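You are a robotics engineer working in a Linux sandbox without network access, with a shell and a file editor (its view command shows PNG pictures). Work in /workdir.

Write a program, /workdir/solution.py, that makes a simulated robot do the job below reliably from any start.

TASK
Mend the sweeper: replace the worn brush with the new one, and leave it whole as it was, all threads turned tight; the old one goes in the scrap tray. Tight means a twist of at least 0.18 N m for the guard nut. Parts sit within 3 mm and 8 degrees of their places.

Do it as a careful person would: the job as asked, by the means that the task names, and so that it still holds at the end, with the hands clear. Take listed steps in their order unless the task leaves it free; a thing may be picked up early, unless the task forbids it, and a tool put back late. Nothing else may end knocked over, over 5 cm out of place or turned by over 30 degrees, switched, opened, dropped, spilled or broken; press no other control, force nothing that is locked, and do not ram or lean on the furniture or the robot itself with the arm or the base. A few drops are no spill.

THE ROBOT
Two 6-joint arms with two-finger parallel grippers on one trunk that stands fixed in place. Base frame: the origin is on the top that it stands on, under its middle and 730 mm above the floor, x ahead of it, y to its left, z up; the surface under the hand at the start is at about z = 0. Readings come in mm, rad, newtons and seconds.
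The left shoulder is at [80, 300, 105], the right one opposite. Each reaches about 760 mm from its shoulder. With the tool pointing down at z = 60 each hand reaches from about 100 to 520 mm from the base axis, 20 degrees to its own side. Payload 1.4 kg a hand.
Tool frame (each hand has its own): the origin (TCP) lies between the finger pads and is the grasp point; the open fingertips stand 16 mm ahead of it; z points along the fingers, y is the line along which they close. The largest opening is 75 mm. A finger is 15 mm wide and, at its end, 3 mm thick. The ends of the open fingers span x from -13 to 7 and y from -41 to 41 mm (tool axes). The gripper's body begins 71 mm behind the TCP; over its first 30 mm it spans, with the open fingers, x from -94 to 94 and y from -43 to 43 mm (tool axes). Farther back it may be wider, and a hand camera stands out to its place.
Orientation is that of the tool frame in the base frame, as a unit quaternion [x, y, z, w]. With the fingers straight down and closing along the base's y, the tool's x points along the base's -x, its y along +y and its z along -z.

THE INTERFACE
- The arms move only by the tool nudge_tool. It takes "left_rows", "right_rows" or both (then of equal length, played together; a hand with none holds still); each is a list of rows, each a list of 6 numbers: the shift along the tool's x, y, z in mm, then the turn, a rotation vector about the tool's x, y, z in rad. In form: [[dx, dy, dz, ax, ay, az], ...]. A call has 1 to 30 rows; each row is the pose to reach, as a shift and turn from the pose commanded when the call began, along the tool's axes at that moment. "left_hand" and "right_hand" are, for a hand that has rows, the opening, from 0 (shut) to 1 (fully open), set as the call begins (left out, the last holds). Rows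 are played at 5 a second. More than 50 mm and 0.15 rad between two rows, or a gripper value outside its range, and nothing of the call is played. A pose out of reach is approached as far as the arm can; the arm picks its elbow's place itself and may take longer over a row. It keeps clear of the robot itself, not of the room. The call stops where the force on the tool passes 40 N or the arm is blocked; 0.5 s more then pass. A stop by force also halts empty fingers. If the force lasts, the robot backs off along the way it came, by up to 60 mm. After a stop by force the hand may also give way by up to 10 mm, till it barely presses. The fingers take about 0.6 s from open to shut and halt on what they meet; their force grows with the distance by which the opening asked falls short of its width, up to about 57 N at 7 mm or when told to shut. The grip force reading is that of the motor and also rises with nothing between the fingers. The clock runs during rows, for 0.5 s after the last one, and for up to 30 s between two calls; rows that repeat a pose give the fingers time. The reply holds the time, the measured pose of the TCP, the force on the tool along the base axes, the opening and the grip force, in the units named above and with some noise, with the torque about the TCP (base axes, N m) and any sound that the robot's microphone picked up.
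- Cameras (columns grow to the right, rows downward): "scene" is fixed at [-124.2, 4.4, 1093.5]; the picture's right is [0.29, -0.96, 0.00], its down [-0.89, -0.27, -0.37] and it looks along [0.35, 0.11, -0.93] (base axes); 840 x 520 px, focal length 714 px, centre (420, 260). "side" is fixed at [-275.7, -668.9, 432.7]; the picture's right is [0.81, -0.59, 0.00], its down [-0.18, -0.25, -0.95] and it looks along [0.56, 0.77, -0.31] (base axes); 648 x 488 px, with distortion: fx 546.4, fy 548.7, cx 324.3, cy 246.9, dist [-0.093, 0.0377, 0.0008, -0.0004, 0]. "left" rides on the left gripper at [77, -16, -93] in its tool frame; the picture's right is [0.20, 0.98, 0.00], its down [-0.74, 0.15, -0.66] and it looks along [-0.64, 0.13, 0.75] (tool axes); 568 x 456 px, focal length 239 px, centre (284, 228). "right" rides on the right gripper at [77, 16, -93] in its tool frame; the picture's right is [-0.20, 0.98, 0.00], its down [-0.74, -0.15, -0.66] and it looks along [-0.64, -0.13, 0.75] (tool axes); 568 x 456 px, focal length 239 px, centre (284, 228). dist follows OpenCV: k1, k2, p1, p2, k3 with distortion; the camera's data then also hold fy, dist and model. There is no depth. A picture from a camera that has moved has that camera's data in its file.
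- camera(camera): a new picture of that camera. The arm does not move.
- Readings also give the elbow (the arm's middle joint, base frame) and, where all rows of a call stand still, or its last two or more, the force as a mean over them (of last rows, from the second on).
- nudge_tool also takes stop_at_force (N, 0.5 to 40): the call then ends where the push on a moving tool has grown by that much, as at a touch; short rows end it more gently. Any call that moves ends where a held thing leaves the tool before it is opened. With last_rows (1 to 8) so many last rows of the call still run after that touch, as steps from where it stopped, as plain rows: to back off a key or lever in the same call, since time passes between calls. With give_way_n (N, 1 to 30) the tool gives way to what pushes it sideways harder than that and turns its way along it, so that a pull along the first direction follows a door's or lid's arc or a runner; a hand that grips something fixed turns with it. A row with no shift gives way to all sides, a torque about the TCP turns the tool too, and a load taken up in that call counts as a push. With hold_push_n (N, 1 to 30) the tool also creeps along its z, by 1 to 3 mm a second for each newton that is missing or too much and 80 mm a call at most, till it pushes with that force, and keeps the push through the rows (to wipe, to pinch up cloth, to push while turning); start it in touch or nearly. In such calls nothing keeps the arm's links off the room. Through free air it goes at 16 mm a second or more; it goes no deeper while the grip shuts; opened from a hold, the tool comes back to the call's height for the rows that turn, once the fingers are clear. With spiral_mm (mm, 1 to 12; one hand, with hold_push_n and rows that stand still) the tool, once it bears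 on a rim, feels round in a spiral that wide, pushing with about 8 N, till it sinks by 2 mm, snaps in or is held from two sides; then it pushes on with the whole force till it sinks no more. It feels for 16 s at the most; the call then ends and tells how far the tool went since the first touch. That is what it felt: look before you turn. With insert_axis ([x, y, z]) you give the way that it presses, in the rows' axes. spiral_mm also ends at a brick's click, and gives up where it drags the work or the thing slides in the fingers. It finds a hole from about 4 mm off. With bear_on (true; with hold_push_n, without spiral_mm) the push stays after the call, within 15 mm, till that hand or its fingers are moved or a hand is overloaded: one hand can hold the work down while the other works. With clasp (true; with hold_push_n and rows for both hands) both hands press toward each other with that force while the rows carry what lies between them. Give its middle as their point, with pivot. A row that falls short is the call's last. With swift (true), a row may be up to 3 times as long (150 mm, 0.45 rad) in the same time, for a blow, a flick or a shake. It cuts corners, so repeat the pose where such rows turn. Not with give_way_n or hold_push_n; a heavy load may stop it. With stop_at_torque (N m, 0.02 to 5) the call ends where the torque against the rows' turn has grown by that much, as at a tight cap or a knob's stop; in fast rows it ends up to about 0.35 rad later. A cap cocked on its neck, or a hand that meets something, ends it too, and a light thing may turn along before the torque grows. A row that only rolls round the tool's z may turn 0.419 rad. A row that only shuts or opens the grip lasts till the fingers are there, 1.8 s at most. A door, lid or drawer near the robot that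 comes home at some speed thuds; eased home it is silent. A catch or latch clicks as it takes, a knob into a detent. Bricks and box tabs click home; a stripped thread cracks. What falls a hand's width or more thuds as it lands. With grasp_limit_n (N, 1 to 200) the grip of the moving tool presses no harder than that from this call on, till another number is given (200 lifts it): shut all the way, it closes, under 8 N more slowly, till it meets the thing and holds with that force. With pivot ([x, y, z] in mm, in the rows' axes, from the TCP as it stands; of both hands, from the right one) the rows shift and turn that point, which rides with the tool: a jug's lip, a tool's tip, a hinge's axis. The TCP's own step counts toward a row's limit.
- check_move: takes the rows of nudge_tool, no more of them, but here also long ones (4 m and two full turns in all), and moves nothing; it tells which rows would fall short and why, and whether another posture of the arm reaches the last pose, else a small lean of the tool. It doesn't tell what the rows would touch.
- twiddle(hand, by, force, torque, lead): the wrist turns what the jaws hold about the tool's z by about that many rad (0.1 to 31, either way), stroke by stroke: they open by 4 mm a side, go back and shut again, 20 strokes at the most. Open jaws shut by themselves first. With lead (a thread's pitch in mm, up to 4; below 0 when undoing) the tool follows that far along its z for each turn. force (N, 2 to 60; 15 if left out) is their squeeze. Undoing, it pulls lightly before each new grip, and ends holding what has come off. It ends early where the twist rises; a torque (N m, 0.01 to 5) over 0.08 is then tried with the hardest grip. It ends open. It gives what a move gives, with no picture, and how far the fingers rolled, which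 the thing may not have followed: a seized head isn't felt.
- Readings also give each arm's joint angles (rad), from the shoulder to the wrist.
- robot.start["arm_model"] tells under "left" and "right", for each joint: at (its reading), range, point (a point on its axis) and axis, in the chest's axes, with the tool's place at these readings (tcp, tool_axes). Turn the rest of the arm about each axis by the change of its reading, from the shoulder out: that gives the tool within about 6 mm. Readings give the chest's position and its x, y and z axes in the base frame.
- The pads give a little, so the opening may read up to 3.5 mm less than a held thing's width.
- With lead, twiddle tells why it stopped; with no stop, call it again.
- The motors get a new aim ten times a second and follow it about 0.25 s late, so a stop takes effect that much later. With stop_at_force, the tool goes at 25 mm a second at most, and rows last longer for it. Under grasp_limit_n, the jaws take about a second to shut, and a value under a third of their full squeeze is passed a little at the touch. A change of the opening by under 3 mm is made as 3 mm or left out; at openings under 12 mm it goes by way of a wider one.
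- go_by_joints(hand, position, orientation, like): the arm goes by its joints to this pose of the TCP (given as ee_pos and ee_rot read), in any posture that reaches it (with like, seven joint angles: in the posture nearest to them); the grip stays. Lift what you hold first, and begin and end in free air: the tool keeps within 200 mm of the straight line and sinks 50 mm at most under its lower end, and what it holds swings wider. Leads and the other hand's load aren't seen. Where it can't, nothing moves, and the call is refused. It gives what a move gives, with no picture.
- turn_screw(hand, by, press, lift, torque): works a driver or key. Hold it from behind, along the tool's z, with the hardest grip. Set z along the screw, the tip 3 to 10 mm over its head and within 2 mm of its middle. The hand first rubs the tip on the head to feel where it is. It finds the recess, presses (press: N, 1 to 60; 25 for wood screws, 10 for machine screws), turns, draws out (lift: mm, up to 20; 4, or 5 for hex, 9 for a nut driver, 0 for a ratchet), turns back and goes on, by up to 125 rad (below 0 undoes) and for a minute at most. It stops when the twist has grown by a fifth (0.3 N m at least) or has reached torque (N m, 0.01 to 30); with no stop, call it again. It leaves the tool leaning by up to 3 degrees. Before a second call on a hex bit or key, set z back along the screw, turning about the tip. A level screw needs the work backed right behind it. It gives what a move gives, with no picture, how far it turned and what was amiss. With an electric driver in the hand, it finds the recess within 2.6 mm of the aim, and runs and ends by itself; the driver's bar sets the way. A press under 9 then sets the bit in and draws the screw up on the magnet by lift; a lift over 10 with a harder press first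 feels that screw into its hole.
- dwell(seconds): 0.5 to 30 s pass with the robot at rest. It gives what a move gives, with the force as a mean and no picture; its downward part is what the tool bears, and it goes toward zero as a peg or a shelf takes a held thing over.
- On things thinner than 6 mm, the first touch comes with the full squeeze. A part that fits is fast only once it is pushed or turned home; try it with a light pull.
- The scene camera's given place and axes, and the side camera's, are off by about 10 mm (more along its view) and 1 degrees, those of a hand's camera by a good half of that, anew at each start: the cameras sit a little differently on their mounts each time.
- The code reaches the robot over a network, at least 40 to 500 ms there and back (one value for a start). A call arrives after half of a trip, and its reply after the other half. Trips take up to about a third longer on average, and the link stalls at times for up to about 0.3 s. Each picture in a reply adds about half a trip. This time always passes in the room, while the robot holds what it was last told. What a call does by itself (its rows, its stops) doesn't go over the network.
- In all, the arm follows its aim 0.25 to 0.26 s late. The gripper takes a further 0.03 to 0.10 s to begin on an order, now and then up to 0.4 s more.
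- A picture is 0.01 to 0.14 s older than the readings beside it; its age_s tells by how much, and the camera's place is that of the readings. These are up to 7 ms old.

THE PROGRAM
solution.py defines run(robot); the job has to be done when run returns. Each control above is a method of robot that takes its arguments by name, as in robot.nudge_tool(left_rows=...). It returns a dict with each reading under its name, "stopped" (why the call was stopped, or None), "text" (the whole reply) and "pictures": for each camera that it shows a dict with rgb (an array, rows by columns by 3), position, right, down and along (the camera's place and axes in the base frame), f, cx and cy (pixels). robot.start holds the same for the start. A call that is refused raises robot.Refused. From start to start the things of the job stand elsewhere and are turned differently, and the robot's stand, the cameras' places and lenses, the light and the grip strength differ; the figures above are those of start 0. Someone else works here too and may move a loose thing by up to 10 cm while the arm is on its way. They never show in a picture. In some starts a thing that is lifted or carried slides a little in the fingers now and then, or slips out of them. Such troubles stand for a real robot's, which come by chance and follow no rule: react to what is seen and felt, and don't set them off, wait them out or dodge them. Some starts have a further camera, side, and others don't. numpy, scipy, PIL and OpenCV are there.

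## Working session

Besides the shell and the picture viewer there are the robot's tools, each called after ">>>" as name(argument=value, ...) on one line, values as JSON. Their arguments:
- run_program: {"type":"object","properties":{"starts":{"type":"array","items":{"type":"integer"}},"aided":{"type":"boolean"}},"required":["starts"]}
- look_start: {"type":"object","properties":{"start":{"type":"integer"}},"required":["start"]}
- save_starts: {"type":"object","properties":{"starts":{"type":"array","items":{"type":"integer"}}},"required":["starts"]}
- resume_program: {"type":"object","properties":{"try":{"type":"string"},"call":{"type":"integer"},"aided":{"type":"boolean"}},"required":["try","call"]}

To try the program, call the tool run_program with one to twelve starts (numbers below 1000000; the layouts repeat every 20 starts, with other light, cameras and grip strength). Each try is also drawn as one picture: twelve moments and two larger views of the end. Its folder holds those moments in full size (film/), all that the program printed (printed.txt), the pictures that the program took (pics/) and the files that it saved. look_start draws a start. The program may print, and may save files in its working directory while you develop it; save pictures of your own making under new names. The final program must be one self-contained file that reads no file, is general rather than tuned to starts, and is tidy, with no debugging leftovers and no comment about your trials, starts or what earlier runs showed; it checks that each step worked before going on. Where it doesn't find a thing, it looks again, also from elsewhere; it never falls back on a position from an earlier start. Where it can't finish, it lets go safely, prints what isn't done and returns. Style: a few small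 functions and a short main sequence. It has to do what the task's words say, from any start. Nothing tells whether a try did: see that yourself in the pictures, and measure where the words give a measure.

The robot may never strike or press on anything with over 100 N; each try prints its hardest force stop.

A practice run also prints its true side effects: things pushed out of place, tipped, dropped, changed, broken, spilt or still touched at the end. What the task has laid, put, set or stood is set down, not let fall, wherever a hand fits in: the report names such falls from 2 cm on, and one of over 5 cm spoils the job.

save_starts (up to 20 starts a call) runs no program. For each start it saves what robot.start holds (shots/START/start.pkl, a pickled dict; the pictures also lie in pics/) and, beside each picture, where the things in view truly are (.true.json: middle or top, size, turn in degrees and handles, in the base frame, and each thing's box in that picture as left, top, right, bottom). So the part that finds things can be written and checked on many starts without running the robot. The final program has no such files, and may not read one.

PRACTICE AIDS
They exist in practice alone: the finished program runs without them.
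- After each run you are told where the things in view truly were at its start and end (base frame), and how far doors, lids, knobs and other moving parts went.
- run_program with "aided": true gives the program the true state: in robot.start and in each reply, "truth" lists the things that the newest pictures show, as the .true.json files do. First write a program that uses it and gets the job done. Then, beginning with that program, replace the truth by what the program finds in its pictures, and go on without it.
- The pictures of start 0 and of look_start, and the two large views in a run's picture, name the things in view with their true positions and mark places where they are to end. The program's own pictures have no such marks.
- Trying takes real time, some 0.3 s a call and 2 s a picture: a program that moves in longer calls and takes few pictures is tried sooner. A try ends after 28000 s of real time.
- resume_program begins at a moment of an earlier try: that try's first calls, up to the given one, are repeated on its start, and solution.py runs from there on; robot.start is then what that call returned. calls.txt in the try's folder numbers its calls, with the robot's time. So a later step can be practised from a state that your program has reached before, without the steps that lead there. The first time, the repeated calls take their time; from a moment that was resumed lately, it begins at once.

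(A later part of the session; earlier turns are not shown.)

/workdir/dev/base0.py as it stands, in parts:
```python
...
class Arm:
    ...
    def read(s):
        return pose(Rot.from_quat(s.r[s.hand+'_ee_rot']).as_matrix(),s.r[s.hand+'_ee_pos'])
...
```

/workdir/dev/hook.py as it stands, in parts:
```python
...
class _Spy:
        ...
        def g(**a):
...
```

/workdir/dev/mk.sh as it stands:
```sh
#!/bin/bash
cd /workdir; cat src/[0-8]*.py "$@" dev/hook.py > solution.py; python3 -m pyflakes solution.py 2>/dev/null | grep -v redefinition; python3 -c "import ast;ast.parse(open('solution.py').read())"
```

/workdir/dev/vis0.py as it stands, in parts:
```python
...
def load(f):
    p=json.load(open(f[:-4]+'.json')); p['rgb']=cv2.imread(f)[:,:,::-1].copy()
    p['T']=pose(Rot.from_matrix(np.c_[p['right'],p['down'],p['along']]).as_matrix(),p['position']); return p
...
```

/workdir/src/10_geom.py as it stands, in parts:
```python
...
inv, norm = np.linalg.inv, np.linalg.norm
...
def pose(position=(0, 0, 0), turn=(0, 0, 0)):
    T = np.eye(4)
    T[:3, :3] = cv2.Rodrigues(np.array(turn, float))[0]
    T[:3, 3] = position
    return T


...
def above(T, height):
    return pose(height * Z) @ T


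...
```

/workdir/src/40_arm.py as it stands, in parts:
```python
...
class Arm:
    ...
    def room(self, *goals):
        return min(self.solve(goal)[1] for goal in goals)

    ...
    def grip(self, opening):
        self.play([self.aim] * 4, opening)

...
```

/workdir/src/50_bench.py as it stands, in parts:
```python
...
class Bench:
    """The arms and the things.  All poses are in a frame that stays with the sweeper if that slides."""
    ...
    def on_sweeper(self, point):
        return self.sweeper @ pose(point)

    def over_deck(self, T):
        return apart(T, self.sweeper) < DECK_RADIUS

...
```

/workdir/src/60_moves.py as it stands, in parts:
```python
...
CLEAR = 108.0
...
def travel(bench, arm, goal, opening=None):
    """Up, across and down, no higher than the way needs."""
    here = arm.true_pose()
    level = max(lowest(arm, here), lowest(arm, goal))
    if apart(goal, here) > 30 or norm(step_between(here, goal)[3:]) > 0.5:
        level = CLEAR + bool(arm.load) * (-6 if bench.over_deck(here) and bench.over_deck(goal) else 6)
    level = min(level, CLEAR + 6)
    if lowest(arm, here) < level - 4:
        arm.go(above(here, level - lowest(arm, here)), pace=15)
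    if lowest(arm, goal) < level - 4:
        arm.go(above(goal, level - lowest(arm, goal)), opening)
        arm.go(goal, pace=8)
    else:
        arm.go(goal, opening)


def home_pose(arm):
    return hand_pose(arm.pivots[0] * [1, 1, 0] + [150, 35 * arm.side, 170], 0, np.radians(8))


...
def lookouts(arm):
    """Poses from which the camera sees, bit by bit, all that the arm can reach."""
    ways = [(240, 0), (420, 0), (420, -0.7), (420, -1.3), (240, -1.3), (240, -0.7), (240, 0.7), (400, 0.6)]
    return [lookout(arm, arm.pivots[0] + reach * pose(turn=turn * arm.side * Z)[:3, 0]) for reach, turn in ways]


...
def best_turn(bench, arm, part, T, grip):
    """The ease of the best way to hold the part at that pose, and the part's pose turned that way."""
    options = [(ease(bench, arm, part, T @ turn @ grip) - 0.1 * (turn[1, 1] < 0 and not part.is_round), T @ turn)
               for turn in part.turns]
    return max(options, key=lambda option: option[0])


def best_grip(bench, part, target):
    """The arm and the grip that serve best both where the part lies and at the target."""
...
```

```bash
cd /workdir; python3 - <<'EOF'
p='src/60_moves.py'; s=open(p).read()
s=s.replace("        level = CLEAR + bool(arm.load) * (-6 if bench.over_deck(here) and bench.over_deck(goal) else 6)\n","        level = CLEAR if not arm.load else CLEAR - 6 if bench.over_deck(here) and bench.over_deck(goal) else CLEAR + 6\n")
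open(p,'w').write(s)
EOF
cat > dev/t4.py <<'EOF'
exec(open('/workdir/dev/common.py').read())
import time
class R: pass
seen=set()
for n in range(20):
    r=R(); r.start=pickle.load(open(f'shots/{n}/start.pkl','rb')); b=Bench(r)
    T={t['name']:t for t in json.load(open(f'shots/{n}/pics/000_scene.true.json'))['things'] if 'centre' in t}
    b.sweeper=pose([*T['upturned sweeper']['centre'][:2],0])
    P=lambda nm,z:pose([*T[nm]['centre'][:2],z],np.radians(T[nm]['yaw']+90)*Z)
    def f(p,src,dst,busy):
        p.pose=src; b.busy=busy; t=time.time(); a,g=best_grip(b,p,dst); o=f'{a.name[0]} l{np.degrees(np.arccos(-g[2,2])):.0f} a{g[1,3]:.0f}'
        for s in (src,dst):
            e,H=best_turn(b,a,p,s,g); fl=(inv(s)@H)[1,1]<0 and not p.is_round; H=H@g; o+=f' ({e:.2f} y{np.degrees(np.arctan2(-H[1,0],-H[0,0])):.0f}r{np.degrees(H[2,1]):.0f}{"F"*int(fl)})'
        return o
    W=b.on_sweeper(b.new.home); t=time.time()
    b.guard.pose,b.guard.sure=b.on_sweeper((-66,0,76.5)),True
    print(n,b.sweeper[:2,3],'new',f(b.new,P('brush',25),W,b.right),round(time.time()-t,1),end=' | ')
    if tuple(b.sweeper[:2,3]) not in seen:
        seen.add(tuple(b.sweeper[:2,3]))
        print('\n    worn',f(b.worn,W,P('scrap tray',21),b.left),'| guard',f(b.guard,b.on_sweeper((0,0,76.5)),b.on_sweeper((-66,0,76.5)),b.right),end=' ')
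        b.guard.pose=b.on_sweeper(b.guard.home)
        for a in b.arms: print('| nut',f(b.nuts[a],b.on_sweeper((-127,60*a.side,78)),b.on_sweeper((0,97*a.side,93)),b.right),end=' ')
    print()
print([round(a.room(g),2) for a in b.arms for g in [home_pose(a)]+lookouts(a)])
EOF
python3 dev/t4.py; dev/mk.sh
```

```text
0 [300.  90.] new r l20 a-6 (0.15 y78r0) (0.15 y90r0) 2.1 | 
    worn l l15 a-5 (0.05 y-90r0F) (0.15 y90r0) | guard r l20 a-6 (0.15 y90r0) (0.16 y90r0) | nut l l15 a-5 (0.16 y-60r0) (0.16 y-30r0) | nut r l15 a-5 (0.16 y75r0) (0.16 y45r0) 
1 [400. -60.] new r l15 a-5 (0.11 y84r0) (0.15 y90r0) 2.3 | 
    worn l l25 a7 (0.15 y-90r0) (0.14 y-90r0) | guard r l15 a-5 (0.15 y90r0) (0.15 y90r0) | nut r l20 a-6 (0.16 y60r0) (0.16 y45r0) | nut r l15 a-5 (0.16 y45r0) (0.16 y30r0) 
2 [300.  40.] new r l15 a-5 (0.15 y71r0) (0.15 y90r0) 1.8 | 
    worn l l15 a-5 (0.05 y-90r0F) (0.14 y90r0) | guard r l15 a-5 (0.15 y90r0) (0.16 y90r0) | nut r l20 a-6 (0.16 y75r0) (0.16 y60r0) | nut r l15 a-5 (0.16 y75r0) (0.16 y45r0) 
3 [400.  40.] new r l15 a-5 (0.11 y110r-8) (0.12 y92r-8) 2.2 | 
    worn l l15 a5 (0.14 y-90r0) (0.11 y-92r8) | guard l l15 a5 (0.14 y-90r0) (0.15 y-90r0) | nut l l15 a-5 (0.16 y-45r0) (0.16 y-30r0) | nut r l15 a-5 (0.16 y60r0) (0.16 y30r0) 
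4 [400. -10.] new r l15 a-5 (0.11 y102r-8) (0.12 y92r-8) 1.9 | 
    worn l l15 a5 (0.12 y-92r8) (0.13 y-90r0) | guard r l20 a-6 (0.15 y90r0) (0.15 y90r0) | nut l l15 a-5 (0.16 y-45r0) (0.16 y-30r0) | nut r l15 a-5 (0.16 y45r0) (0.16 y30r0) 
5 [400. -60.] new r l15 a-5 (0.15 y56r0) (0.15 y90r0) 2.1 | 
6 [ 400. -110.] new r l15 a-5 (0.15 y60r0) (0.15 y90r0) 2.2 | 
    worn l l20 a26 (0.06 y-93r8) (0.15 y-90r0) | guard r l15 a-5 (0.15 y90r0) (0.15 y90r0) | nut r l15 a-5 (0.16 y45r0) (0.16 y45r0) | nut r l15 a-5 (0.16 y30r0) (0.16 y15r0) 
7 [400. -60.] new r l15 a5 (0.10 y-98r0) (0.05 y90r0F) 1.9 | 
8 [350. -10.] new r l10 a-5 (0.08 y92r-8) (0.13 y90r0) 1.7 | 
    worn l l15 a5 (0.15 y-90r0) (0.11 y-92r8) | guard r l15 a-5 (0.15 y90r0) (0.15 y90r0) | nut r l20 a-6 (0.16 y60r0) (0.16 y60r0) | nut r l15 a-5 (0.16 y60r0) (0.16 y30r0) 
9 [400.  40.] new r l15 a-5 (0.05 y-57r0F) (0.12 y92r-8) 2.1 | 
10 [400. -60.] new r l15 a5 (0.15 y-72r0) (0.05 y90r0F) 2.1 | 
11 [350. -10.] new r l15 a-5 (0.15 y80r0) (0.15 y90r0) 2.0 | 
12 [350. -10.] new r l15 a5 (0.15 y-69r0) (0.05 y90r0F) 1.7 | 
13 [300.  90.] new r l20 a-6 (0.15 y91r0) (0.15 y90r0) 1.8 | 
14 [400. -60.] new r l15 a-5 (0.12 y60r0) (0.15 y90r0) 1.9 | 
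15 [400.  40.] new r l15 a-5 (0.15 y77r0) (0.12 y92r-8) 1.8 | 
16 [300.  40.] new r l15 a-5 (0.14 y91r0) (0.15 y90r0) 1.6 | 
17 [400. -60.] new r l15 a-5 (0.15 y58r0) (0.15 y90r0) 1.8 | 
18 [350.  40.] new r l20 a-6 (0.15 y57r0) (0.15 y90r0) 1.5 | 
    worn l l10 a5 (0.15 y-90r0) (0.11 y-91r8) | guard r l20 a-6 (0.15 y90r0) (0.15 y90r0) | nut l l15 a-5 (0.16 y-45r0) (0.16 y-30r0) | nut r l15 a-5 (0.16 y60r0) (0.16 y45r0) 
19 [400. -60.] new r l15 a-5 (0.06 y-55r0F) (0.15 y90r0) 1.8 | 
[np.float64(0.08), np.float64(0.12), np.float64(0.26), np.float64(0.26), np.float64(0.26), np.float64(0.12), np.float64(0.12), np.float64(0.12), np.float64(0.27), np.float64(0.08), np.float64(0.12), np.float64(0.26), np.float64(0.26), np.float64(0.26), np.float64(0.12), np.float64(0.12), np.float64(0.12), np.float64(0.27)]
```

```bash
cd /workdir; cat > dev/t8.py <<'EOF'
exec(open('/workdir/dev/common.py').read())
class R: pass
for n in (7,9,10,12,19,3,4,8):
    r=R(); r.start=pickle.load(open(f'shots/{n}/start.pkl','rb')); b=Bench(r); a=b.right
    T={t['name']:t for t in json.load(open(f'shots/{n}/pics/000_scene.true.json'))['things'] if 'centre' in t}
    b.sweeper=pose([*T['upturned sweeper']['centre'][:2],0])
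    P=lambda nm,z:pose([*T[nm]['centre'][:2],z],np.radians(T[nm]['yaw']+90)*Z)
    W=b.on_sweeper(b.new.home); src=P('brush',25); print(n,b.sweeper[:2,3],T['brush']['centre'],T['brush']['yaw'])
    for lean in (0,5,10,15):
        g=b.new.grip(np.radians(lean)); o=''
        for S in (src,W):
            o+=' | '+' '.join(f'{min(a.room(H),a.room(above(H,max(30,133-H[2,3])))):5.2f}' for H in [S@pose(turn=np.radians(x)*Y)@g for x in (-24,-16,-8,0,8,16,24)])
        print('  ',lean,o)
print(np.degrees(a.limits).round())
EOF
python3 dev/t8.py; grep TRUE runs/007_start9/dbg.txt | sed -n 8,12p | cut -c1-250
```

```text
7 [400. -60.] [196.0, -365.0, 25.0] -98.0
   0  |  0.03  0.07  0.11  0.06 -0.01 -0.08 -0.15 |  0.49  0.31  0.12 -0.10 -1.00 -1.00 -1.00
   5  |  0.04  0.08  0.11  0.04 -0.03 -0.10 -0.17 |  0.57  0.40  0.21  0.00 -0.29 -1.00 -1.00
   10  |  0.03  0.09  0.07  0.01 -0.05 -0.12 -0.19 |  0.53  0.48  0.29  0.09 -0.15 -1.00 -1.00
   15  | -0.16 -0.03  0.03 -0.02 -0.08 -0.14 -0.21 |  0.50  0.55  0.37  0.17 -0.05 -1.00 -1.00
9 [400.  40.] [401.0, -297.0, 25.0] -57.0
   0  | -0.05 -0.03 -0.00  0.03  0.02 -0.14 -0.29 |  0.21 -1.00 -1.00 -1.00 -1.00 -1.00 -1.00
   5  | -0.12 -0.09 -0.05 -0.01 -0.04 -0.20 -0.36 |  0.36  0.13 -1.00 -1.00 -1.00 -1.00 -1.00
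   10  | -0.19 -0.15 -0.11 -0.06 -0.11 -0.26 -0.43 |  0.45  0.29  0.01 -1.00 -1.00 -1.00 -1.00
   15  | -0.26 -0.21 -0.16 -0.11 -0.18 -0.33 -0.50 |  0.51  0.41  0.20 -1.00 -1.00 -1.00 -1.00
10 [400. -60.] [402.0, -371.0, 25.0] -72.0
   0  |  0.01  0.03  0.05  0.08  0.00 -0.16 -0.33 |  0.49  0.31  0.12 -0.10 -1.00 -1.00 -1.00
   5  | -0.05 -0.03  0.00  0.03 -0.06 -0.22 -0.40 |  0.57  0.40  0.21  0.00 -0.29 -1.00 -1.00
   10  | -0.12 -0.09 -0.05 -0.01 -0.12 -0.29 -0.47 |  0.53  0.48  0.29  0.09 -0.15 -1.00 -1.00
   15  | -0.19 -0.15 -0.11 -0.06 -0.19 -0.36 -0.55 |  0.50  0.55  0.37  0.17 -0.05 -1.00 -1.00
12 [350. -10.] [230.0, -356.0, 25.0] -69.0
   0  | -0.29 -0.17 -0.07  0.01  0.01 -0.06 -0.13 |  0.40  0.26  0.10 -0.09 -1.00 -1.00 -1.00
   5  | -0.42 -0.28 -0.17 -0.08 -0.02 -0.09 -0.16 |  0.51  0.36  0.20  0.03 -0.19 -1.00 -1.00
   10  | -0.54 -0.39 -0.27 -0.16 -0.07 -0.13 -0.20 |  0.55  0.46  0.30  0.13 -0.06 -0.35 -1.00
   15  | -0.65 -0.49 -0.36 -0.24 -0.14 -0.16 -0.23 |  0.51  0.55  0.40  0.23  0.05 -0.16 -1.00
19 [400. -60.] [229.0, -389.0, 25.0] -55.0
   0  | -0.95 -0.78 -0.62 -0.49 -0.36 -0.25 -0.15 |  0.49  0.31  0.12 -0.10 -1.00 -1.00 -1.00
   5  | -1.01 -0.84 -0.68 -0.54 -0.41 -0.29 -0.19 |  0.57  0.40  0.21  0.00 -0.29 -1.00 -1.00
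   10  | -1.07 -0.90 -0.74 -0.59 -0.46 -0.33 -0.22 |  0.53  0.48  0.29  0.09 -0.15 -1.00 -1.00
   15  | -1.05 -0.95 -0.78 -0.64 -0.50 -0.37 -0.26 |  0.50  0.55  0.37  0.18 -0.05 -1.00 -1.00
3 [400.  40.] [309.0, -282.0, 25.0] -72.0
   0  |  0.12  0.18  0.25  0.18  0.06 -0.07 -0.19 |  0.21 -1.00 -1.00 -1.00 -1.00 -1.00 -1.00
   5  |  0.13  0.19  0.26  0.16  0.04 -0.09 -0.21 |  0.36  0.13 -1.00 -1.00 -1.00 -1.00 -1.00
   10  |  0.14  0.20  0.25  0.13  0.01 -0.11 -0.23 |  0.45  0.29  0.01 -1.00 -1.00 -1.00 -1.00
   15  |  0.12  0.15  0.18  0.09 -0.02 -0.14 -0.26 |  0.51  0.41  0.20 -1.00 -1.00 -1.00 -1.00
4 [400. -10.] [257.0, -288.0, 25.0] -80.0
   0  |  0.07  0.12  0.18  0.14  0.05 -0.05 -0.15 |  0.38  0.19 -0.05 -1.00 -1.00 -1.00 -1.00
   5  |  0.07  0.12  0.18  0.13  0.03 -0.07 -0.17 |  0.49  0.30  0.09 -1.00 -1.00 -1.00 -1.00
   10  |  0.07  0.13  0.19  0.11  0.02 -0.08 -0.18 |  0.58  0.41  0.21 -0.03 -1.00 -1.00 -1.00
   15  |  0.08  0.14  0.18  0.09 -0.01 -0.10 -0.20 |  0.58  0.50  0.31  0.10 -0.30 -1.00 -1.00
8 [350. -10.] [231.0, -351.0, 25.0] -89.0
   0  |  0.04  0.09  0.14  0.11  0.02 -0.06 -0.15 |  0.40  0.26  0.10 -0.09 -1.00 -1.00 -1.00
   5  |  0.05  0.10  0.15  0.09  0.00 -0.08 -0.17 |  0.51  0.36  0.20  0.03 -0.19 -1.00 -1.00
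   10  |  0.07  0.12  0.13  0.06 -0.02 -0.10 -0.19 |  0.55  0.46  0.30  0.13 -0.06 -0.35 -1.00
   15  | -0.08  0.01  0.08  0.02 -0.05 -0.13 -0.21 |  0.51  0.55  0.40  0.23  0.05 -0.17 -1.00
[[-148.  173.]
 [ -88.  118.]
 [   2.  175.]
 [ -88.   88.]
 [   2.  178.]
 [-118.  118.]]
TRUE [('brush', [306.0, 349.0, 21.0], 89.0, 11, [1.0, 41.0]), (' tray', [310.0, 360.0, 15.0], -90.0, 0, [0.0, 30.0])]
TRUE [('brush', [401.0, -297.0, 25.0], -57.0, 9, [6.0, 44.0])]
TRUE [('brush', [401.0, -297.0, 56.0], -57.0, 10, [35.0, 76.0]), ('older', [401.0, -297.0, 13.0], 33.0, 0, [0.0, 26.0])]
TRUE [('brush', [399.0, 39.0, 66.0], 90.0, 11, [46.0, 86.0]), ('eeper', [399.0, 39.0, 49.0], -90.0, 0, [0.0, 97.0])]
TRUE [('guard', [399.0, 39.0, 77.0], -90.0, 0, [72.0, 81.0]), ('eeper', [399.0, 39.0, 49.0], -90.0, 0, [0.0, 97.0])]
```

>>> run_program(starts=[0,1,2,3,4,6,7,8,9,12,18,19], aided=true)

```text
start 0: the program ran to its end; ended at 978 s after 451 calls; force stops 0; side effects: none; picture: runs/010_start0/film.png
truly, at the start (base frame, mm): brush middle [294.0, -236.0, 25.0], turned -102.0 degrees; brush guard middle [300.0, 90.0, 77.0], turned -90.0 degrees; guard nut middle [300.0, 187.0, 87.0], turned -90.0 degrees; guard nut middle [300.0, -7.0, 87.0], turned -90.0 degrees; worn brush middle [300.0, 90.0, 67.0], turned -90.0 degrees; scrap tray top [210.0, 410.0, 4.0], turned -90.0 degrees; left drive wheel middle [268.0, 232.0, 67.0], turned to -0.0 degrees (shut 0.0, open 360.0); brush holder middle [293.0, -236.0, 13.0], turned -12.0 degrees; service leaflet middle [502.0, 459.0, 133.0], turned -86.0 degrees; upturned sweeper middle [300.0, 90.0, 49.0], turned -90.0 degrees; scrap tray middle [210.0, 410.0, 15.0], turned -90.0 degrees; right drive wheel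 middle [268.0, -52.0, 67.0], turned to -0.0 degrees (shut 0.0, open 360.0); desk lamp middle [520.0, -699.0, 258.0], turned -30.0 degrees
truly, at the end (base frame, mm): brush middle [298.0, 90.0, 66.0], turned -90.0 degrees; brush guard middle [298.0, 90.0, 76.0], turned -90.0 degrees; guard nut middle [298.0, 187.0, 87.0], turned -121.0 degrees; guard nut middle [299.0, -7.0, 87.0], turned -118.0 degrees; worn brush middle [210.0, 409.0, 21.0], turned 89.0 degrees; scrap tray top [210.0, 410.0, 4.0], turned -90.0 degrees; left drive wheel middle [266.0, 232.0, 67.0], turned to -0.0 degrees (shut 0.0, open 360.0); scrap tray middle [210.0, 410.0, 15.0], turned -90.0 degrees; brush holder middle [292.0, -236.0, 13.0], turned -12.0 degrees; upturned sweeper middle [299.0, 90.0, 49.0], turned -90.0 degrees; right drive wheel middle [267.0, -52.0, 67.0], turned to -0.0 degrees (shut 0.0, open 360.0); service leaflet middle [502.0, 459.0, 133.0], turned -86.0 degrees; cube bin middle [210.0, -720.0, 93.0], turned -90.0 degrees
truly, parts that move: left drive wheel turns from 0 (shut) to 360 (open) degrees: -0 at the start, -0 to -0 on the way, -0 at the end; right drive wheel turns from 0 (shut) to 360 (open) degrees: -0 at the start, -0 to -0 on the way, -0 at the end
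The sweeper is mended.

start 1: the program ran to its end; ended at 1134 s after 462 calls; force stops 0; side effects: none; picture: runs/010_start1/film.png
truly, at the start (base frame, mm): brush middle [382.0, -344.0, 25.0], turned -96.0 degrees; brush guard middle [400.0, -60.0, 77.0], turned -90.0 degrees; guard nut middle [400.0, 37.0, 87.0], turned -90.0 degrees; guard nut middle [400.0, -157.0, 87.0], turned -90.0 degrees; worn brush middle [400.0, -60.0, 67.0], turned -90.0 degrees; scrap tray top [310.0, 260.0, 4.0], turned -90.0 degrees; right drive wheel middle [368.0, -202.0, 67.0], turned to -0.0 degrees (shut 0.0, open 360.0); brush holder middle [382.0, -344.0, 13.0], turned -6.0 degrees; scrap tray middle [310.0, 260.0, 15.0], turned -90.0 degrees; service leaflet middle [590.0, 309.0, 133.0], turned -91.0 degrees; left drive wheel middle [368.0, 82.0, 67.0], turned to -0.0 degrees (shut 0.0, open 360.0); upturned sweeper middle [400.0, -60.0, 49.0], turned -90.0 degrees
truly, at the end (base frame, mm): brush middle [398.0, -59.0, 66.0], turned -90.0 degrees; brush guard middle [398.0, -59.0, 77.0], turned -90.0 degrees; guard nut middle [399.0, 38.0, 87.0], turned -98.0 degrees; guard nut middle [398.0, -156.0, 87.0], turned -112.0 degrees; worn brush middle [309.0, 261.0, 21.0], turned -89.0 degrees; scrap tray top [310.0, 260.0, 4.0], turned -90.0 degrees; scrap tray middle [310.0, 260.0, 15.0], turned -90.0 degrees; right drive wheel middle [366.0, -201.0, 67.0], turned to -0.0 degrees (shut 0.0, open 360.0); brush holder middle [380.0, -344.0, 13.0], turned -6.0 degrees; left drive wheel middle [367.0, 83.0, 67.0], turned to -0.0 degrees (shut 0.0, open 360.0); upturned sweeper middle [399.0, -59.0, 49.0], turned -90.0 degrees; service leaflet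 middle [590.0, 309.0, 133.0], turned -91.0 degrees
truly, parts that move: right drive wheel turns from 0 (shut) to 360 (open) degrees: -0 at the start, -0 to -0 on the way, -0 at the end; left drive wheel turns from 0 (shut) to 360 (open) degrees: -0 at the start, -0 to -0 on the way, -0 at the end
The sweeper is mended.

start 2: the program ran to its end; ended at 1040 s after 494 calls; force stops 0; side effects: none; picture: runs/010_start2/film.png
truly, at the start (base frame, mm): brush middle [276.0, -305.0, 25.0], turned -109.0 degrees; brush guard middle [300.0, 40.0, 77.0], turned -90.0 degrees; guard nut middle [300.0, 137.0, 87.0], turned -90.0 degrees; guard nut middle [300.0, -57.0, 87.0], turned -90.0 degrees; worn brush middle [300.0, 40.0, 67.0], turned -90.0 degrees; scrap tray top [210.0, 360.0, 4.0], turned -90.0 degrees; brush holder middle [275.0, -305.0, 13.0], turned -19.0 degrees; service leaflet middle [527.0, 414.0, 133.0], turned -88.0 degrees; left drive wheel middle [268.0, 182.0, 67.0], turned to -0.0 degrees (shut 0.0, open 360.0); scrap tray middle [210.0, 360.0, 15.0], turned -90.0 degrees; right drive wheel middle [268.0, -102.0, 67.0], turned to -0.0 degrees (shut 0.0, open 360.0); upturned sweeper middle [300.0, 40.0, 49.0], turned -90.0 degrees; desk lamp middle [520.0, -749.0, 258.0], turned -30.0 degrees
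truly, at the end (base frame, mm): brush middle [299.0, 41.0, 66.0], turned -90.0 degrees; brush guard middle [298.0, 40.0, 76.0], turned -90.0 degrees; guard nut middle [299.0, 137.0, 87.0], turned -159.0 degrees; guard nut middle [299.0, -57.0, 87.0], turned -86.0 degrees; worn brush middle [210.0, 363.0, 21.0], turned 90.0 degrees; scrap tray middle [210.0, 360.0, 15.0], turned -90.0 degrees; left drive wheel middle [267.0, 182.0, 67.0], turned to 1.0 degrees (shut 0.0, open 360.0); brush holder middle [277.0, -306.0, 13.0], turned -19.0 degrees; right drive wheel middle [267.0, -102.0, 67.0], turned to -0.0 degrees (shut 0.0, open 360.0); service leaflet middle [527.0, 414.0, 133.0], turned -88.0 degrees; upturned sweeper middle [299.0, 40.0, 49.0], turned -90.0 degrees
truly, parts that move: left drive wheel turns from 0 (shut) to 360 (open) degrees: -0 at the start, -0 to 1.4 on the way, 1 at the end; right drive wheel turns from 0 (shut) to 360 (open) degrees: -0 at the start, -0 to -0 on the way, -0 at the end
Trouble: the guard slipped out
Trouble: the right nut slipped out
The sweeper is mended.

start 3: the program ran to its end; ended at 1042 s after 467 calls; force stops 0; side effects: none; picture: runs/010_start3/film.png
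truly, at the start (base frame, mm): brush middle [309.0, -282.0, 25.0], turned -72.0 degrees; brush guard middle [400.0, 40.0, 77.0], turned -90.0 degrees; guard nut middle [400.0, 137.0, 87.0], turned -90.0 degrees; guard nut middle [400.0, -57.0, 87.0], turned -90.0 degrees; worn brush middle [400.0, 40.0, 67.0], turned -90.0 degrees; scrap tray top [310.0, 360.0, 4.0], turned -90.0 degrees; left drive wheel middle [368.0, 182.0, 67.0], turned to -0.0 degrees (shut 0.0, open 360.0); brush holder middle [308.0, -282.0, 13.0], turned 18.0 degrees; scrap tray middle [310.0, 360.0, 15.0], turned -90.0 degrees; right drive wheel middle [368.0, -102.0, 67.0], turned to -0.0 degrees (shut 0.0, open 360.0); service leaflet middle [616.0, 410.0, 133.0], turned -89.0 degrees; upturned sweeper middle [400.0, 40.0, 49.0], turned -90.0 degrees
truly, at the end (base frame, mm): brush middle [398.0, 41.0, 66.0], turned -89.0 degrees; brush guard middle [398.0, 40.0, 76.0], turned -89.0 degrees; guard nut middle [398.0, 137.0, 87.0], turned -120.0 degrees; guard nut middle [399.0, -57.0, 87.0], turned -68.0 degrees; worn brush middle [309.0, 360.0, 21.0], turned -89.0 degrees; scrap tray top [310.0, 360.0, 4.0], turned -90.0 degrees; scrap tray middle [310.0, 360.0, 15.0], turned -90.0 degrees; brush holder middle [309.0, -282.0, 13.0], turned 18.0 degrees; left drive wheel middle [365.0, 182.0, 67.0], turned to -0.0 degrees (shut 0.0, open 360.0); right drive wheel middle [368.0, -102.0, 67.0], turned to -0.0 degrees (shut 0.0, open 360.0); upturned sweeper middle [398.0, 40.0, 49.0], turned -90.0 degrees; service leaflet middle [616.0, 410.0, 133.0], turned -89.0 degrees
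truly, parts that move: left drive wheel turns from 0 (shut) to 360 (open) degrees: -0 at the start, -0 to -0 on the way, -0 at the end; right drive wheel turns from 0 (shut) to 360 (open) degrees: -0 at the start, -0 to -0 on the way, -0 at the end
Trouble: the scrap tray wasn't where it had been
The sweeper is mended.

start 4: the program ran to its end; ended at 1131 s after 502 calls; force stops 0; side effects: none; picture: runs/010_start4/film.png
truly, at the start (base frame, mm): brush middle [257.0, -288.0, 25.0], turned -80.0 degrees; brush guard middle [400.0, -10.0, 77.0], turned -90.0 degrees; guard nut middle [400.0, 87.0, 87.0], turned -90.0 degrees; guard nut middle [400.0, -107.0, 87.0], turned -90.0 degrees; worn brush middle [400.0, -10.0, 67.0], turned -90.0 degrees; scrap tray top [310.0, 310.0, 4.0], turned -90.0 degrees; scrap tray middle [310.0, 310.0, 15.0], turned -90.0 degrees; right drive wheel middle [368.0, -152.0, 67.0], turned to -0.0 degrees (shut 0.0, open 360.0); left drive wheel middle [368.0, 132.0, 67.0], turned to -0.0 degrees (shut 0.0, open 360.0); brush holder middle [256.0, -288.0, 13.0], turned 10.0 degrees; service leaflet middle [624.0, 357.0, 133.0], turned -91.0 degrees; upturned sweeper middle [400.0, -10.0, 49.0], turned -90.0 degrees
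truly, at the end (base frame, mm): brush middle [397.0, -10.0, 66.0], turned -90.0 degrees; brush guard middle [397.0, -11.0, 77.0], turned -90.0 degrees; guard nut middle [398.0, 86.0, 87.0], turned -100.0 degrees; guard nut middle [396.0, -108.0, 87.0], turned -99.0 degrees; worn brush middle [308.0, 312.0, 21.0], turned -90.0 degrees; scrap tray top [310.0, 310.0, 4.0], turned -90.0 degrees; brush holder middle [256.0, -288.0, 13.0], turned 10.0 degrees; scrap tray middle [310.0, 310.0, 15.0], turned -90.0 degrees; right drive wheel middle [364.0, -153.0, 67.0], turned to -0.0 degrees (shut 0.0, open 360.0); left drive wheel middle [366.0, 131.0, 67.0], turned to -0.0 degrees (shut 0.0, open 360.0); upturned sweeper middle [397.0, -11.0, 49.0], turned -90.0 degrees; service leaflet middle [624.0, 357.0, 133.0], turned -91.0 degrees
truly, parts that move: right drive wheel turns from 0 (shut) to 360 (open) degrees: -0 at the start, -0 to -0 on the way, -0 at the end; left drive wheel turns from 0 (shut) to 360 (open) degrees: -0 at the start, -0 to -0 on the way, -0 at the end
Trouble: the scrap tray wasn't where it had been
Trouble: the scrap tray wasn't where it had been
The sweeper is mended.

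start 6: the program ran to its end; ended at 473 s after 172 calls; force stops 0; side effects: none; picture: runs/010_start6/film.png
truly, at the start (base frame, mm): brush middle [358.0, -401.0, 25.0], turned -120.0 degrees; brush guard middle [400.0, -110.0, 77.0], turned -90.0 degrees; guard nut middle [400.0, -13.0, 87.0], turned -90.0 degrees; guard nut middle [400.0, -207.0, 87.0], turned -90.0 degrees; worn brush middle [400.0, -110.0, 67.0], turned -90.0 degrees; scrap tray top [310.0, 210.0, 4.0], turned -90.0 degrees; right drive wheel middle [368.0, -252.0, 67.0], turned to -0.0 degrees (shut 0.0, open 360.0); scrap tray middle [310.0, 210.0, 15.0], turned -90.0 degrees; brush holder middle [358.0, -401.0, 13.0], turned -30.0 degrees; service leaflet middle [592.0, 256.0, 133.0], turned -89.0 degrees; upturned sweeper middle [400.0, -110.0, 49.0], turned -90.0 degrees; left drive wheel middle [368.0, 32.0, 67.0], turned to -0.0 degrees (shut 0.0, open 360.0)
truly, at the end (base frame, mm): brush middle [358.0, -401.0, 25.0], turned -120.0 degrees; brush guard middle [335.0, -107.0, 77.0], turned -89.0 degrees; guard nut middle [272.0, -52.0, 78.0], turned -46.0 degrees; guard nut middle [273.0, -170.0, 78.0], turned -75.0 degrees; worn brush middle [400.0, -111.0, 66.0], turned -90.0 degrees; scrap tray top [310.0, 210.0, 4.0], turned -90.0 degrees; upturned sweeper middle [399.0, -110.0, 49.0], turned -90.0 degrees; left drive wheel middle [367.0, 32.0, 67.0], turned to -0.0 degrees (shut 0.0, open 360.0); right drive wheel middle [368.0, -252.0, 67.0], turned to -0.0 degrees (shut 0.0, open 360.0); brush holder middle [358.0, -401.0, 13.0], turned -30.0 degrees; scrap tray middle [310.0, 210.0, 15.0], turned -90.0 degrees; service leaflet middle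 [592.0, 256.0, 133.0], turned -89.0 degrees
truly, parts that move: right drive wheel turns from 0 (shut) to 360 (open) degrees: -0 at the start, -0 to -0 on the way, -0 at the end; left drive wheel turns from 0 (shut) to 360 (open) degrees: -0 at the start, -0 to -0 on the way, -0 at the end
Trouble: the left arm can't reach [405. -79. 145.]
Trouble: the left arm can't reach [405. -79. 145.]
Trouble: the left arm can't reach [409. -81. 125.]
Trouble: the left arm can't reach [409. -81. 128.]
Trouble: the left arm can't reach [409. -81. 128.]
Trouble: the left arm can't reach [409. -81. 128.]
Trouble: the left arm can't reach [409. -81. 128.]
Trouble: the left arm can't reach [409. -81. 128.]
Trouble: the left arm can't reach [409. -81. 124.]
Trouble: the left arm can't reach [409. -81. 124.]
Trouble: the left arm can't reach [409. -81. 124.]
Trouble: the left arm can't reach [409. -81. 124.]
Trouble: the left arm can't reach [409. -81. 124.]
Trouble: the left arm can't reach [409. -81. 124.]
Trouble: the left arm can't reach [409. -81. 124.]
Trouble: the left arm can't reach [409. -81. 124.]
Not done: put the worn brush in the scrap tray; put in the new brush; put the guard back; screw the right nut tight; screw the left nut tight; take the hands clear

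start 7: the program ran to its end; ended at 984 s after 452 calls; force stops 0; side effects: none; picture: runs/010_start7/film.png
truly, at the start (base frame, mm): brush middle [196.0, -365.0, 25.0], turned -98.0 degrees; brush guard middle [400.0, -60.0, 77.0], turned -90.0 degrees; guard nut middle [400.0, 37.0, 87.0], turned -90.0 degrees; guard nut middle [400.0, -157.0, 87.0], turned -90.0 degrees; worn brush middle [400.0, -60.0, 67.0], turned -90.0 degrees; scrap tray top [310.0, 260.0, 4.0], turned -90.0 degrees; right drive wheel middle [368.0, -202.0, 67.0], turned to -0.0 degrees (shut 0.0, open 360.0); scrap tray middle [310.0, 260.0, 15.0], turned -90.0 degrees; left drive wheel middle [368.0, 82.0, 67.0], turned to -0.0 degrees (shut 0.0, open 360.0); service leaflet middle [629.0, 307.0, 133.0], turned -90.0 degrees; brush holder middle [196.0, -365.0, 13.0], turned -8.0 degrees; upturned sweeper middle [400.0, -60.0, 49.0], turned -90.0 degrees
truly, at the end (base frame, mm): brush middle [400.0, -59.0, 66.0], turned 90.0 degrees; brush guard middle [400.0, -60.0, 76.0], turned -90.0 degrees; guard nut middle [401.0, 37.0, 87.0], turned -148.0 degrees; guard nut middle [401.0, -157.0, 87.0], turned -98.0 degrees; worn brush middle [316.0, 260.0, 21.0], turned -90.0 degrees; scrap tray top [310.0, 260.0, 4.0], turned -90.0 degrees; brush holder middle [196.0, -365.0, 13.0], turned -8.0 degrees; scrap tray middle [310.0, 260.0, 15.0], turned -90.0 degrees; right drive wheel middle [369.0, -202.0, 67.0], turned to 0.5 degrees (shut 0.0, open 360.0); left drive wheel middle [369.0, 82.0, 67.0], turned to -0.0 degrees (shut 0.0, open 360.0); upturned sweeper middle [401.0, -60.0, 49.0], turned -90.0 degrees; service leaflet middle [629.0, 307.0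, 133.0], turned -90.0 degrees
truly, parts that move: right drive wheel turns from 0 (shut) to 360 (open) degrees: -0 at the start, -0 to 0.5 on the way, 0.5 at the end; left drive wheel turns from 0 (shut) to 360 (open) degrees: -0 at the start, -0 to -0 on the way, -0 at the end
The sweeper is mended.

start 8: the program ran to its end; ended at 1094 s after 464 calls; force stops 0; side effects: none; picture: runs/010_start8/film.png
truly, at the start (base frame, mm): brush middle [231.0, -351.0, 25.0], turned -89.0 degrees; brush guard middle [350.0, -10.0, 77.0], turned -90.0 degrees; guard nut middle [350.0, 87.0, 87.0], turned -90.0 degrees; guard nut middle [350.0, -107.0, 87.0], turned -90.0 degrees; worn brush middle [350.0, -10.0, 67.0], turned -90.0 degrees; service leaflet middle [521.0, 356.0, 133.0], turned -87.0 degrees; right drive wheel middle [318.0, -152.0, 67.0], turned to -0.0 degrees (shut 0.0, open 360.0); scrap tray middle [260.0, 310.0, 15.0], turned -90.0 degrees; left drive wheel middle [318.0, 132.0, 67.0], turned to -0.0 degrees (shut 0.0, open 360.0); brush holder middle [230.0, -351.0, 13.0], turned 1.0 degrees; upturned sweeper middle [350.0, -10.0, 49.0], turned -90.0 degrees
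truly, at the end (base frame, mm): brush middle [351.0, -9.0, 66.0], turned -89.0 degrees; brush guard middle [350.0, -9.0, 76.0], turned -89.0 degrees; guard nut middle [350.0, 88.0, 87.0], turned -150.0 degrees; guard nut middle [352.0, -106.0, 87.0], turned -99.0 degrees; worn brush middle [274.0, 311.0, 21.0], turned -89.0 degrees; scrap tray top [260.0, 310.0, 4.0], turned -90.0 degrees; scrap tray middle [260.0, 310.0, 15.0], turned -90.0 degrees; brush holder middle [230.0, -351.0, 13.0], turned 1.0 degrees; right drive wheel middle [321.0, -151.0, 67.0], turned to -0.0 degrees (shut 0.0, open 360.0); left drive wheel middle [317.0, 133.0, 67.0], turned to -0.0 degrees (shut 0.0, open 360.0); service leaflet middle [521.0, 356.0, 133.0], turned -87.0 degrees; upturned sweeper middle [351.0, -9.0, 49.0], turned -89.0 degrees
truly, parts that move: right drive wheel turns from 0 (shut) to 360 (open) degrees: -0 at the start, -0 to -0 on the way, -0 at the end; left drive wheel turns from 0 (shut) to 360 (open) degrees: -0 at the start, -0 to -0 on the way, -0 at the end
Trouble: the scrap tray wasn't where it had been
The sweeper is mended.

start 9: the program ran to its end; ended at 1116 s after 464 calls; force stops 0; side effects: none; picture: runs/010_start9/film.png
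truly, at the start (base frame, mm): brush middle [401.0, -297.0, 25.0], turned -57.0 degrees; brush guard middle [400.0, 40.0, 77.0], turned -90.0 degrees; guard nut middle [400.0, 137.0, 87.0], turned -90.0 degrees; guard nut middle [400.0, -57.0, 87.0], turned -90.0 degrees; worn brush middle [400.0, 40.0, 67.0], turned -90.0 degrees; scrap tray top [310.0, 360.0, 4.0], turned -90.0 degrees; brush holder middle [401.0, -298.0, 13.0], turned 33.0 degrees; left drive wheel middle [368.0, 182.0, 67.0], turned to -0.0 degrees (shut 0.0, open 360.0); scrap tray middle [310.0, 360.0, 15.0], turned -90.0 degrees; right drive wheel middle [368.0, -102.0, 67.0], turned to -0.0 degrees (shut 0.0, open 360.0); service leaflet middle [603.0, 405.0, 133.0], turned -88.0 degrees; upturned sweeper middle [400.0, 40.0, 49.0], turned -90.0 degrees
truly, at the end (base frame, mm): brush middle [399.0, 39.0, 66.0], turned 90.0 degrees; brush guard middle [398.0, 38.0, 76.0], turned -90.0 degrees; guard nut middle [399.0, 136.0, 87.0], turned -112.0 degrees; guard nut middle [399.0, -58.0, 87.0], turned -112.0 degrees; worn brush middle [306.0, 359.0, 21.0], turned -90.0 degrees; scrap tray top [310.0, 360.0, 4.0], turned -90.0 degrees; scrap tray middle [310.0, 360.0, 15.0], turned -90.0 degrees; left drive wheel middle [367.0, 181.0, 67.0], turned to -0.0 degrees (shut 0.0, open 360.0); brush holder middle [401.0, -297.0, 13.0], turned 33.0 degrees; right drive wheel middle [367.0, -103.0, 67.0], turned to -0.0 degrees (shut 0.0, open 360.0); upturned sweeper middle [399.0, 39.0, 49.0], turned -90.0 degrees; service leaflet middle [603.0, 405.0, 133.0], turned -88.0 degrees
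truly, parts that move: left drive wheel turns from 0 (shut) to 360 (open) degrees: -0 at the start, -0 to -0 on the way, -0 at the end; right drive wheel turns from 0 (shut) to 360 (open) degrees: -0 at the start, -0 to -0 on the way, -0 at the end
Trouble: the guard slipped out
The sweeper is mended.

start 12: the program ran to its end; ended at 1026 s after 490 calls; force stops 0; side effects: none; picture: runs/010_start12/film.png
truly, at the start (base frame, mm): brush middle [230.0, -356.0, 25.0], turned -69.0 degrees; brush guard middle [350.0, -10.0, 77.0], turned -90.0 degrees; guard nut middle [350.0, 87.0, 87.0], turned -90.0 degrees; guard nut middle [350.0, -107.0, 87.0], turned -90.0 degrees; worn brush middle [350.0, -10.0, 67.0], turned -90.0 degrees; scrap tray top [260.0, 310.0, 4.0], turned -90.0 degrees; right drive wheel middle [318.0, -152.0, 67.0], turned to -0.0 degrees (shut 0.0, open 360.0); scrap tray middle [260.0, 310.0, 15.0], turned -90.0 degrees; service leaflet middle [572.0, 356.0, 133.0], turned -89.0 degrees; left drive wheel middle [318.0, 132.0, 67.0], turned to -0.0 degrees (shut 0.0, open 360.0); brush holder middle [230.0, -356.0, 13.0], turned 21.0 degrees; upturned sweeper middle [350.0, -10.0, 49.0], turned -90.0 degrees
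truly, at the end (base frame, mm): brush middle [350.0, -9.0, 66.0], turned 91.0 degrees; brush guard middle [350.0, -10.0, 76.0], turned -90.0 degrees; guard nut middle [350.0, 87.0, 87.0], turned -174.0 degrees; guard nut middle [350.0, -107.0, 87.0], turned -111.0 degrees; worn brush middle [258.0, 308.0, 21.0], turned -89.0 degrees; scrap tray top [260.0, 310.0, 4.0], turned -90.0 degrees; scrap tray middle [260.0, 310.0, 15.0], turned -90.0 degrees; brush holder middle [231.0, -356.0, 13.0], turned 21.0 degrees; right drive wheel middle [318.0, -152.0, 67.0], turned to -0.0 degrees (shut 0.0, open 360.0); left drive wheel middle [318.0, 132.0, 67.0], turned to 1.0 degrees (shut 0.0, open 360.0); service leaflet middle [572.0, 356.0, 133.0], turned -89.0 degrees; upturned sweeper middle [350.0, -10.0, 49.0], turned -90.0 degrees
truly, parts that move: right drive wheel turns from 0 (shut) to 360 (open) degrees: -0 at the start, -0 to -0 on the way, -0 at the end; left drive wheel turns from 0 (shut) to 360 (open) degrees: -0 at the start, -0 to 1 on the way, 1 at the end
Trouble: the scrap tray wasn't where it had been
Trouble: the scrap tray wasn't where it had been
The sweeper is mended.

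start 18: the program ran to its end; ended at 1146 s after 451 calls; force stops 0; side effects: none; picture: runs/010_start18/film.png
truly, at the start (base frame, mm): brush middle [337.0, -315.0, 25.0], turned -123.0 degrees; brush guard middle [350.0, 40.0, 77.0], turned -90.0 degrees; guard nut middle [350.0, 137.0, 87.0], turned -90.0 degrees; guard nut middle [350.0, -57.0, 87.0], turned -90.0 degrees; worn brush middle [350.0, 40.0, 67.0], turned -90.0 degrees; scrap tray top [260.0, 360.0, 4.0], turned -90.0 degrees; brush holder middle [336.0, -315.0, 13.0], turned -33.0 degrees; left drive wheel middle [318.0, 182.0, 67.0], turned to -0.0 degrees (shut 0.0, open 360.0); scrap tray middle [260.0, 360.0, 15.0], turned -90.0 degrees; service leaflet middle [571.0, 407.0, 133.0], turned -93.0 degrees; right drive wheel middle [318.0, -102.0, 67.0], turned to -0.0 degrees (shut 0.0, open 360.0); upturned sweeper middle [350.0, 40.0, 49.0], turned -90.0 degrees
truly, at the end (base frame, mm): brush middle [350.0, 40.0, 66.0], turned -90.0 degrees; brush guard middle [350.0, 39.0, 76.0], turned -90.0 degrees; guard nut middle [350.0, 136.0, 87.0], turned -105.0 degrees; guard nut middle [350.0, -58.0, 87.0], turned -88.0 degrees; worn brush middle [257.0, 360.0, 21.0], turned -90.0 degrees; scrap tray top [260.0, 360.0, 4.0], turned -90.0 degrees; scrap tray middle [260.0, 360.0, 15.0], turned -90.0 degrees; left drive wheel middle [318.0, 182.0, 67.0], turned to -0.0 degrees (shut 0.0, open 360.0); brush holder middle [336.0, -315.0, 13.0], turned -33.0 degrees; right drive wheel middle [317.0, -102.0, 67.0], turned to -0.0 degrees (shut 0.0, open 360.0); service leaflet middle [571.0, 407.0, 133.0], turned -93.0 degrees; upturned sweeper middle [350.0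, 39.0, 49.0], turned -90.0 degrees
truly, parts that move: left drive wheel turns from 0 (shut) to 360 (open) degrees: -0 at the start, -0 to -0 on the way, -0 at the end; right drive wheel turns from 0 (shut) to 360 (open) degrees: -0 at the start, -0 to -0 on the way, -0 at the end
Trouble: the scrap tray wasn't where it had been
The sweeper is mended.

start 19: the program ran to its end; ended at 1133 s after 511 calls; force stops 0; side effects: none; picture: runs/010_start19/film.png
truly, at the start (base frame, mm): brush middle [229.0, -389.0, 25.0], turned -55.0 degrees; brush guard middle [400.0, -60.0, 77.0], turned -90.0 degrees; guard nut middle [400.0, 37.0, 87.0], turned -90.0 degrees; guard nut middle [400.0, -157.0, 87.0], turned -90.0 degrees; worn brush middle [400.0, -60.0, 67.0], turned -90.0 degrees; scrap tray top [310.0, 260.0, 4.0], turned -90.0 degrees; right drive wheel middle [368.0, -202.0, 67.0], turned to -0.0 degrees (shut 0.0, open 360.0); scrap tray middle [310.0, 260.0, 15.0], turned -90.0 degrees; service leaflet middle [612.0, 307.0, 133.0], turned -94.0 degrees; left drive wheel middle [368.0, 82.0, 67.0], turned to -0.0 degrees (shut 0.0, open 360.0); brush holder middle [228.0, -389.0, 13.0], turned 35.0 degrees; upturned sweeper middle [400.0, -60.0, 49.0], turned -90.0 degrees
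truly, at the end (base frame, mm): brush middle [400.0, -60.0, 66.0], turned 90.0 degrees; brush guard middle [399.0, -60.0, 76.0], turned -90.0 degrees; guard nut middle [400.0, 37.0, 87.0], turned -123.0 degrees; guard nut middle [400.0, -157.0, 87.0], turned -101.0 degrees; worn brush middle [316.0, 261.0, 21.0], turned -90.0 degrees; scrap tray top [310.0, 260.0, 4.0], turned -90.0 degrees; brush holder middle [229.0, -388.0, 13.0], turned 35.0 degrees; scrap tray middle [310.0, 260.0, 15.0], turned -90.0 degrees; right drive wheel middle [368.0, -202.0, 67.0], turned to -0.0 degrees (shut 0.0, open 360.0); left drive wheel middle [368.0, 82.0, 67.0], turned to -0.0 degrees (shut 0.0, open 360.0); upturned sweeper middle [400.0, -60.0, 49.0], turned -90.0 degrees; service leaflet middle [612.0, 307.0, 133.0], turned -94.0 degrees
truly, parts that move: right drive wheel turns from 0 (shut) to 360 (open) degrees: -0 at the start, -0 to -0 on the way, -0 at the end; left drive wheel turns from 0 (shut) to 360 (open) degrees: -0 at the start, -0 to -0 on the way, -0 at the end
Trouble: the worn brush wasn't where it had been
Trouble: the worn brush wasn't where it had been
Trouble: the worn brush wasn't where it had been
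Trouble: the left arm can't reach [406. -51. 142.]
Trouble: the left arm can't reach [406. -51. 142.]
Trouble: the scrap tray wasn't where it had been
Trouble: the scrap tray wasn't where it had been
The sweeper is mended.
```

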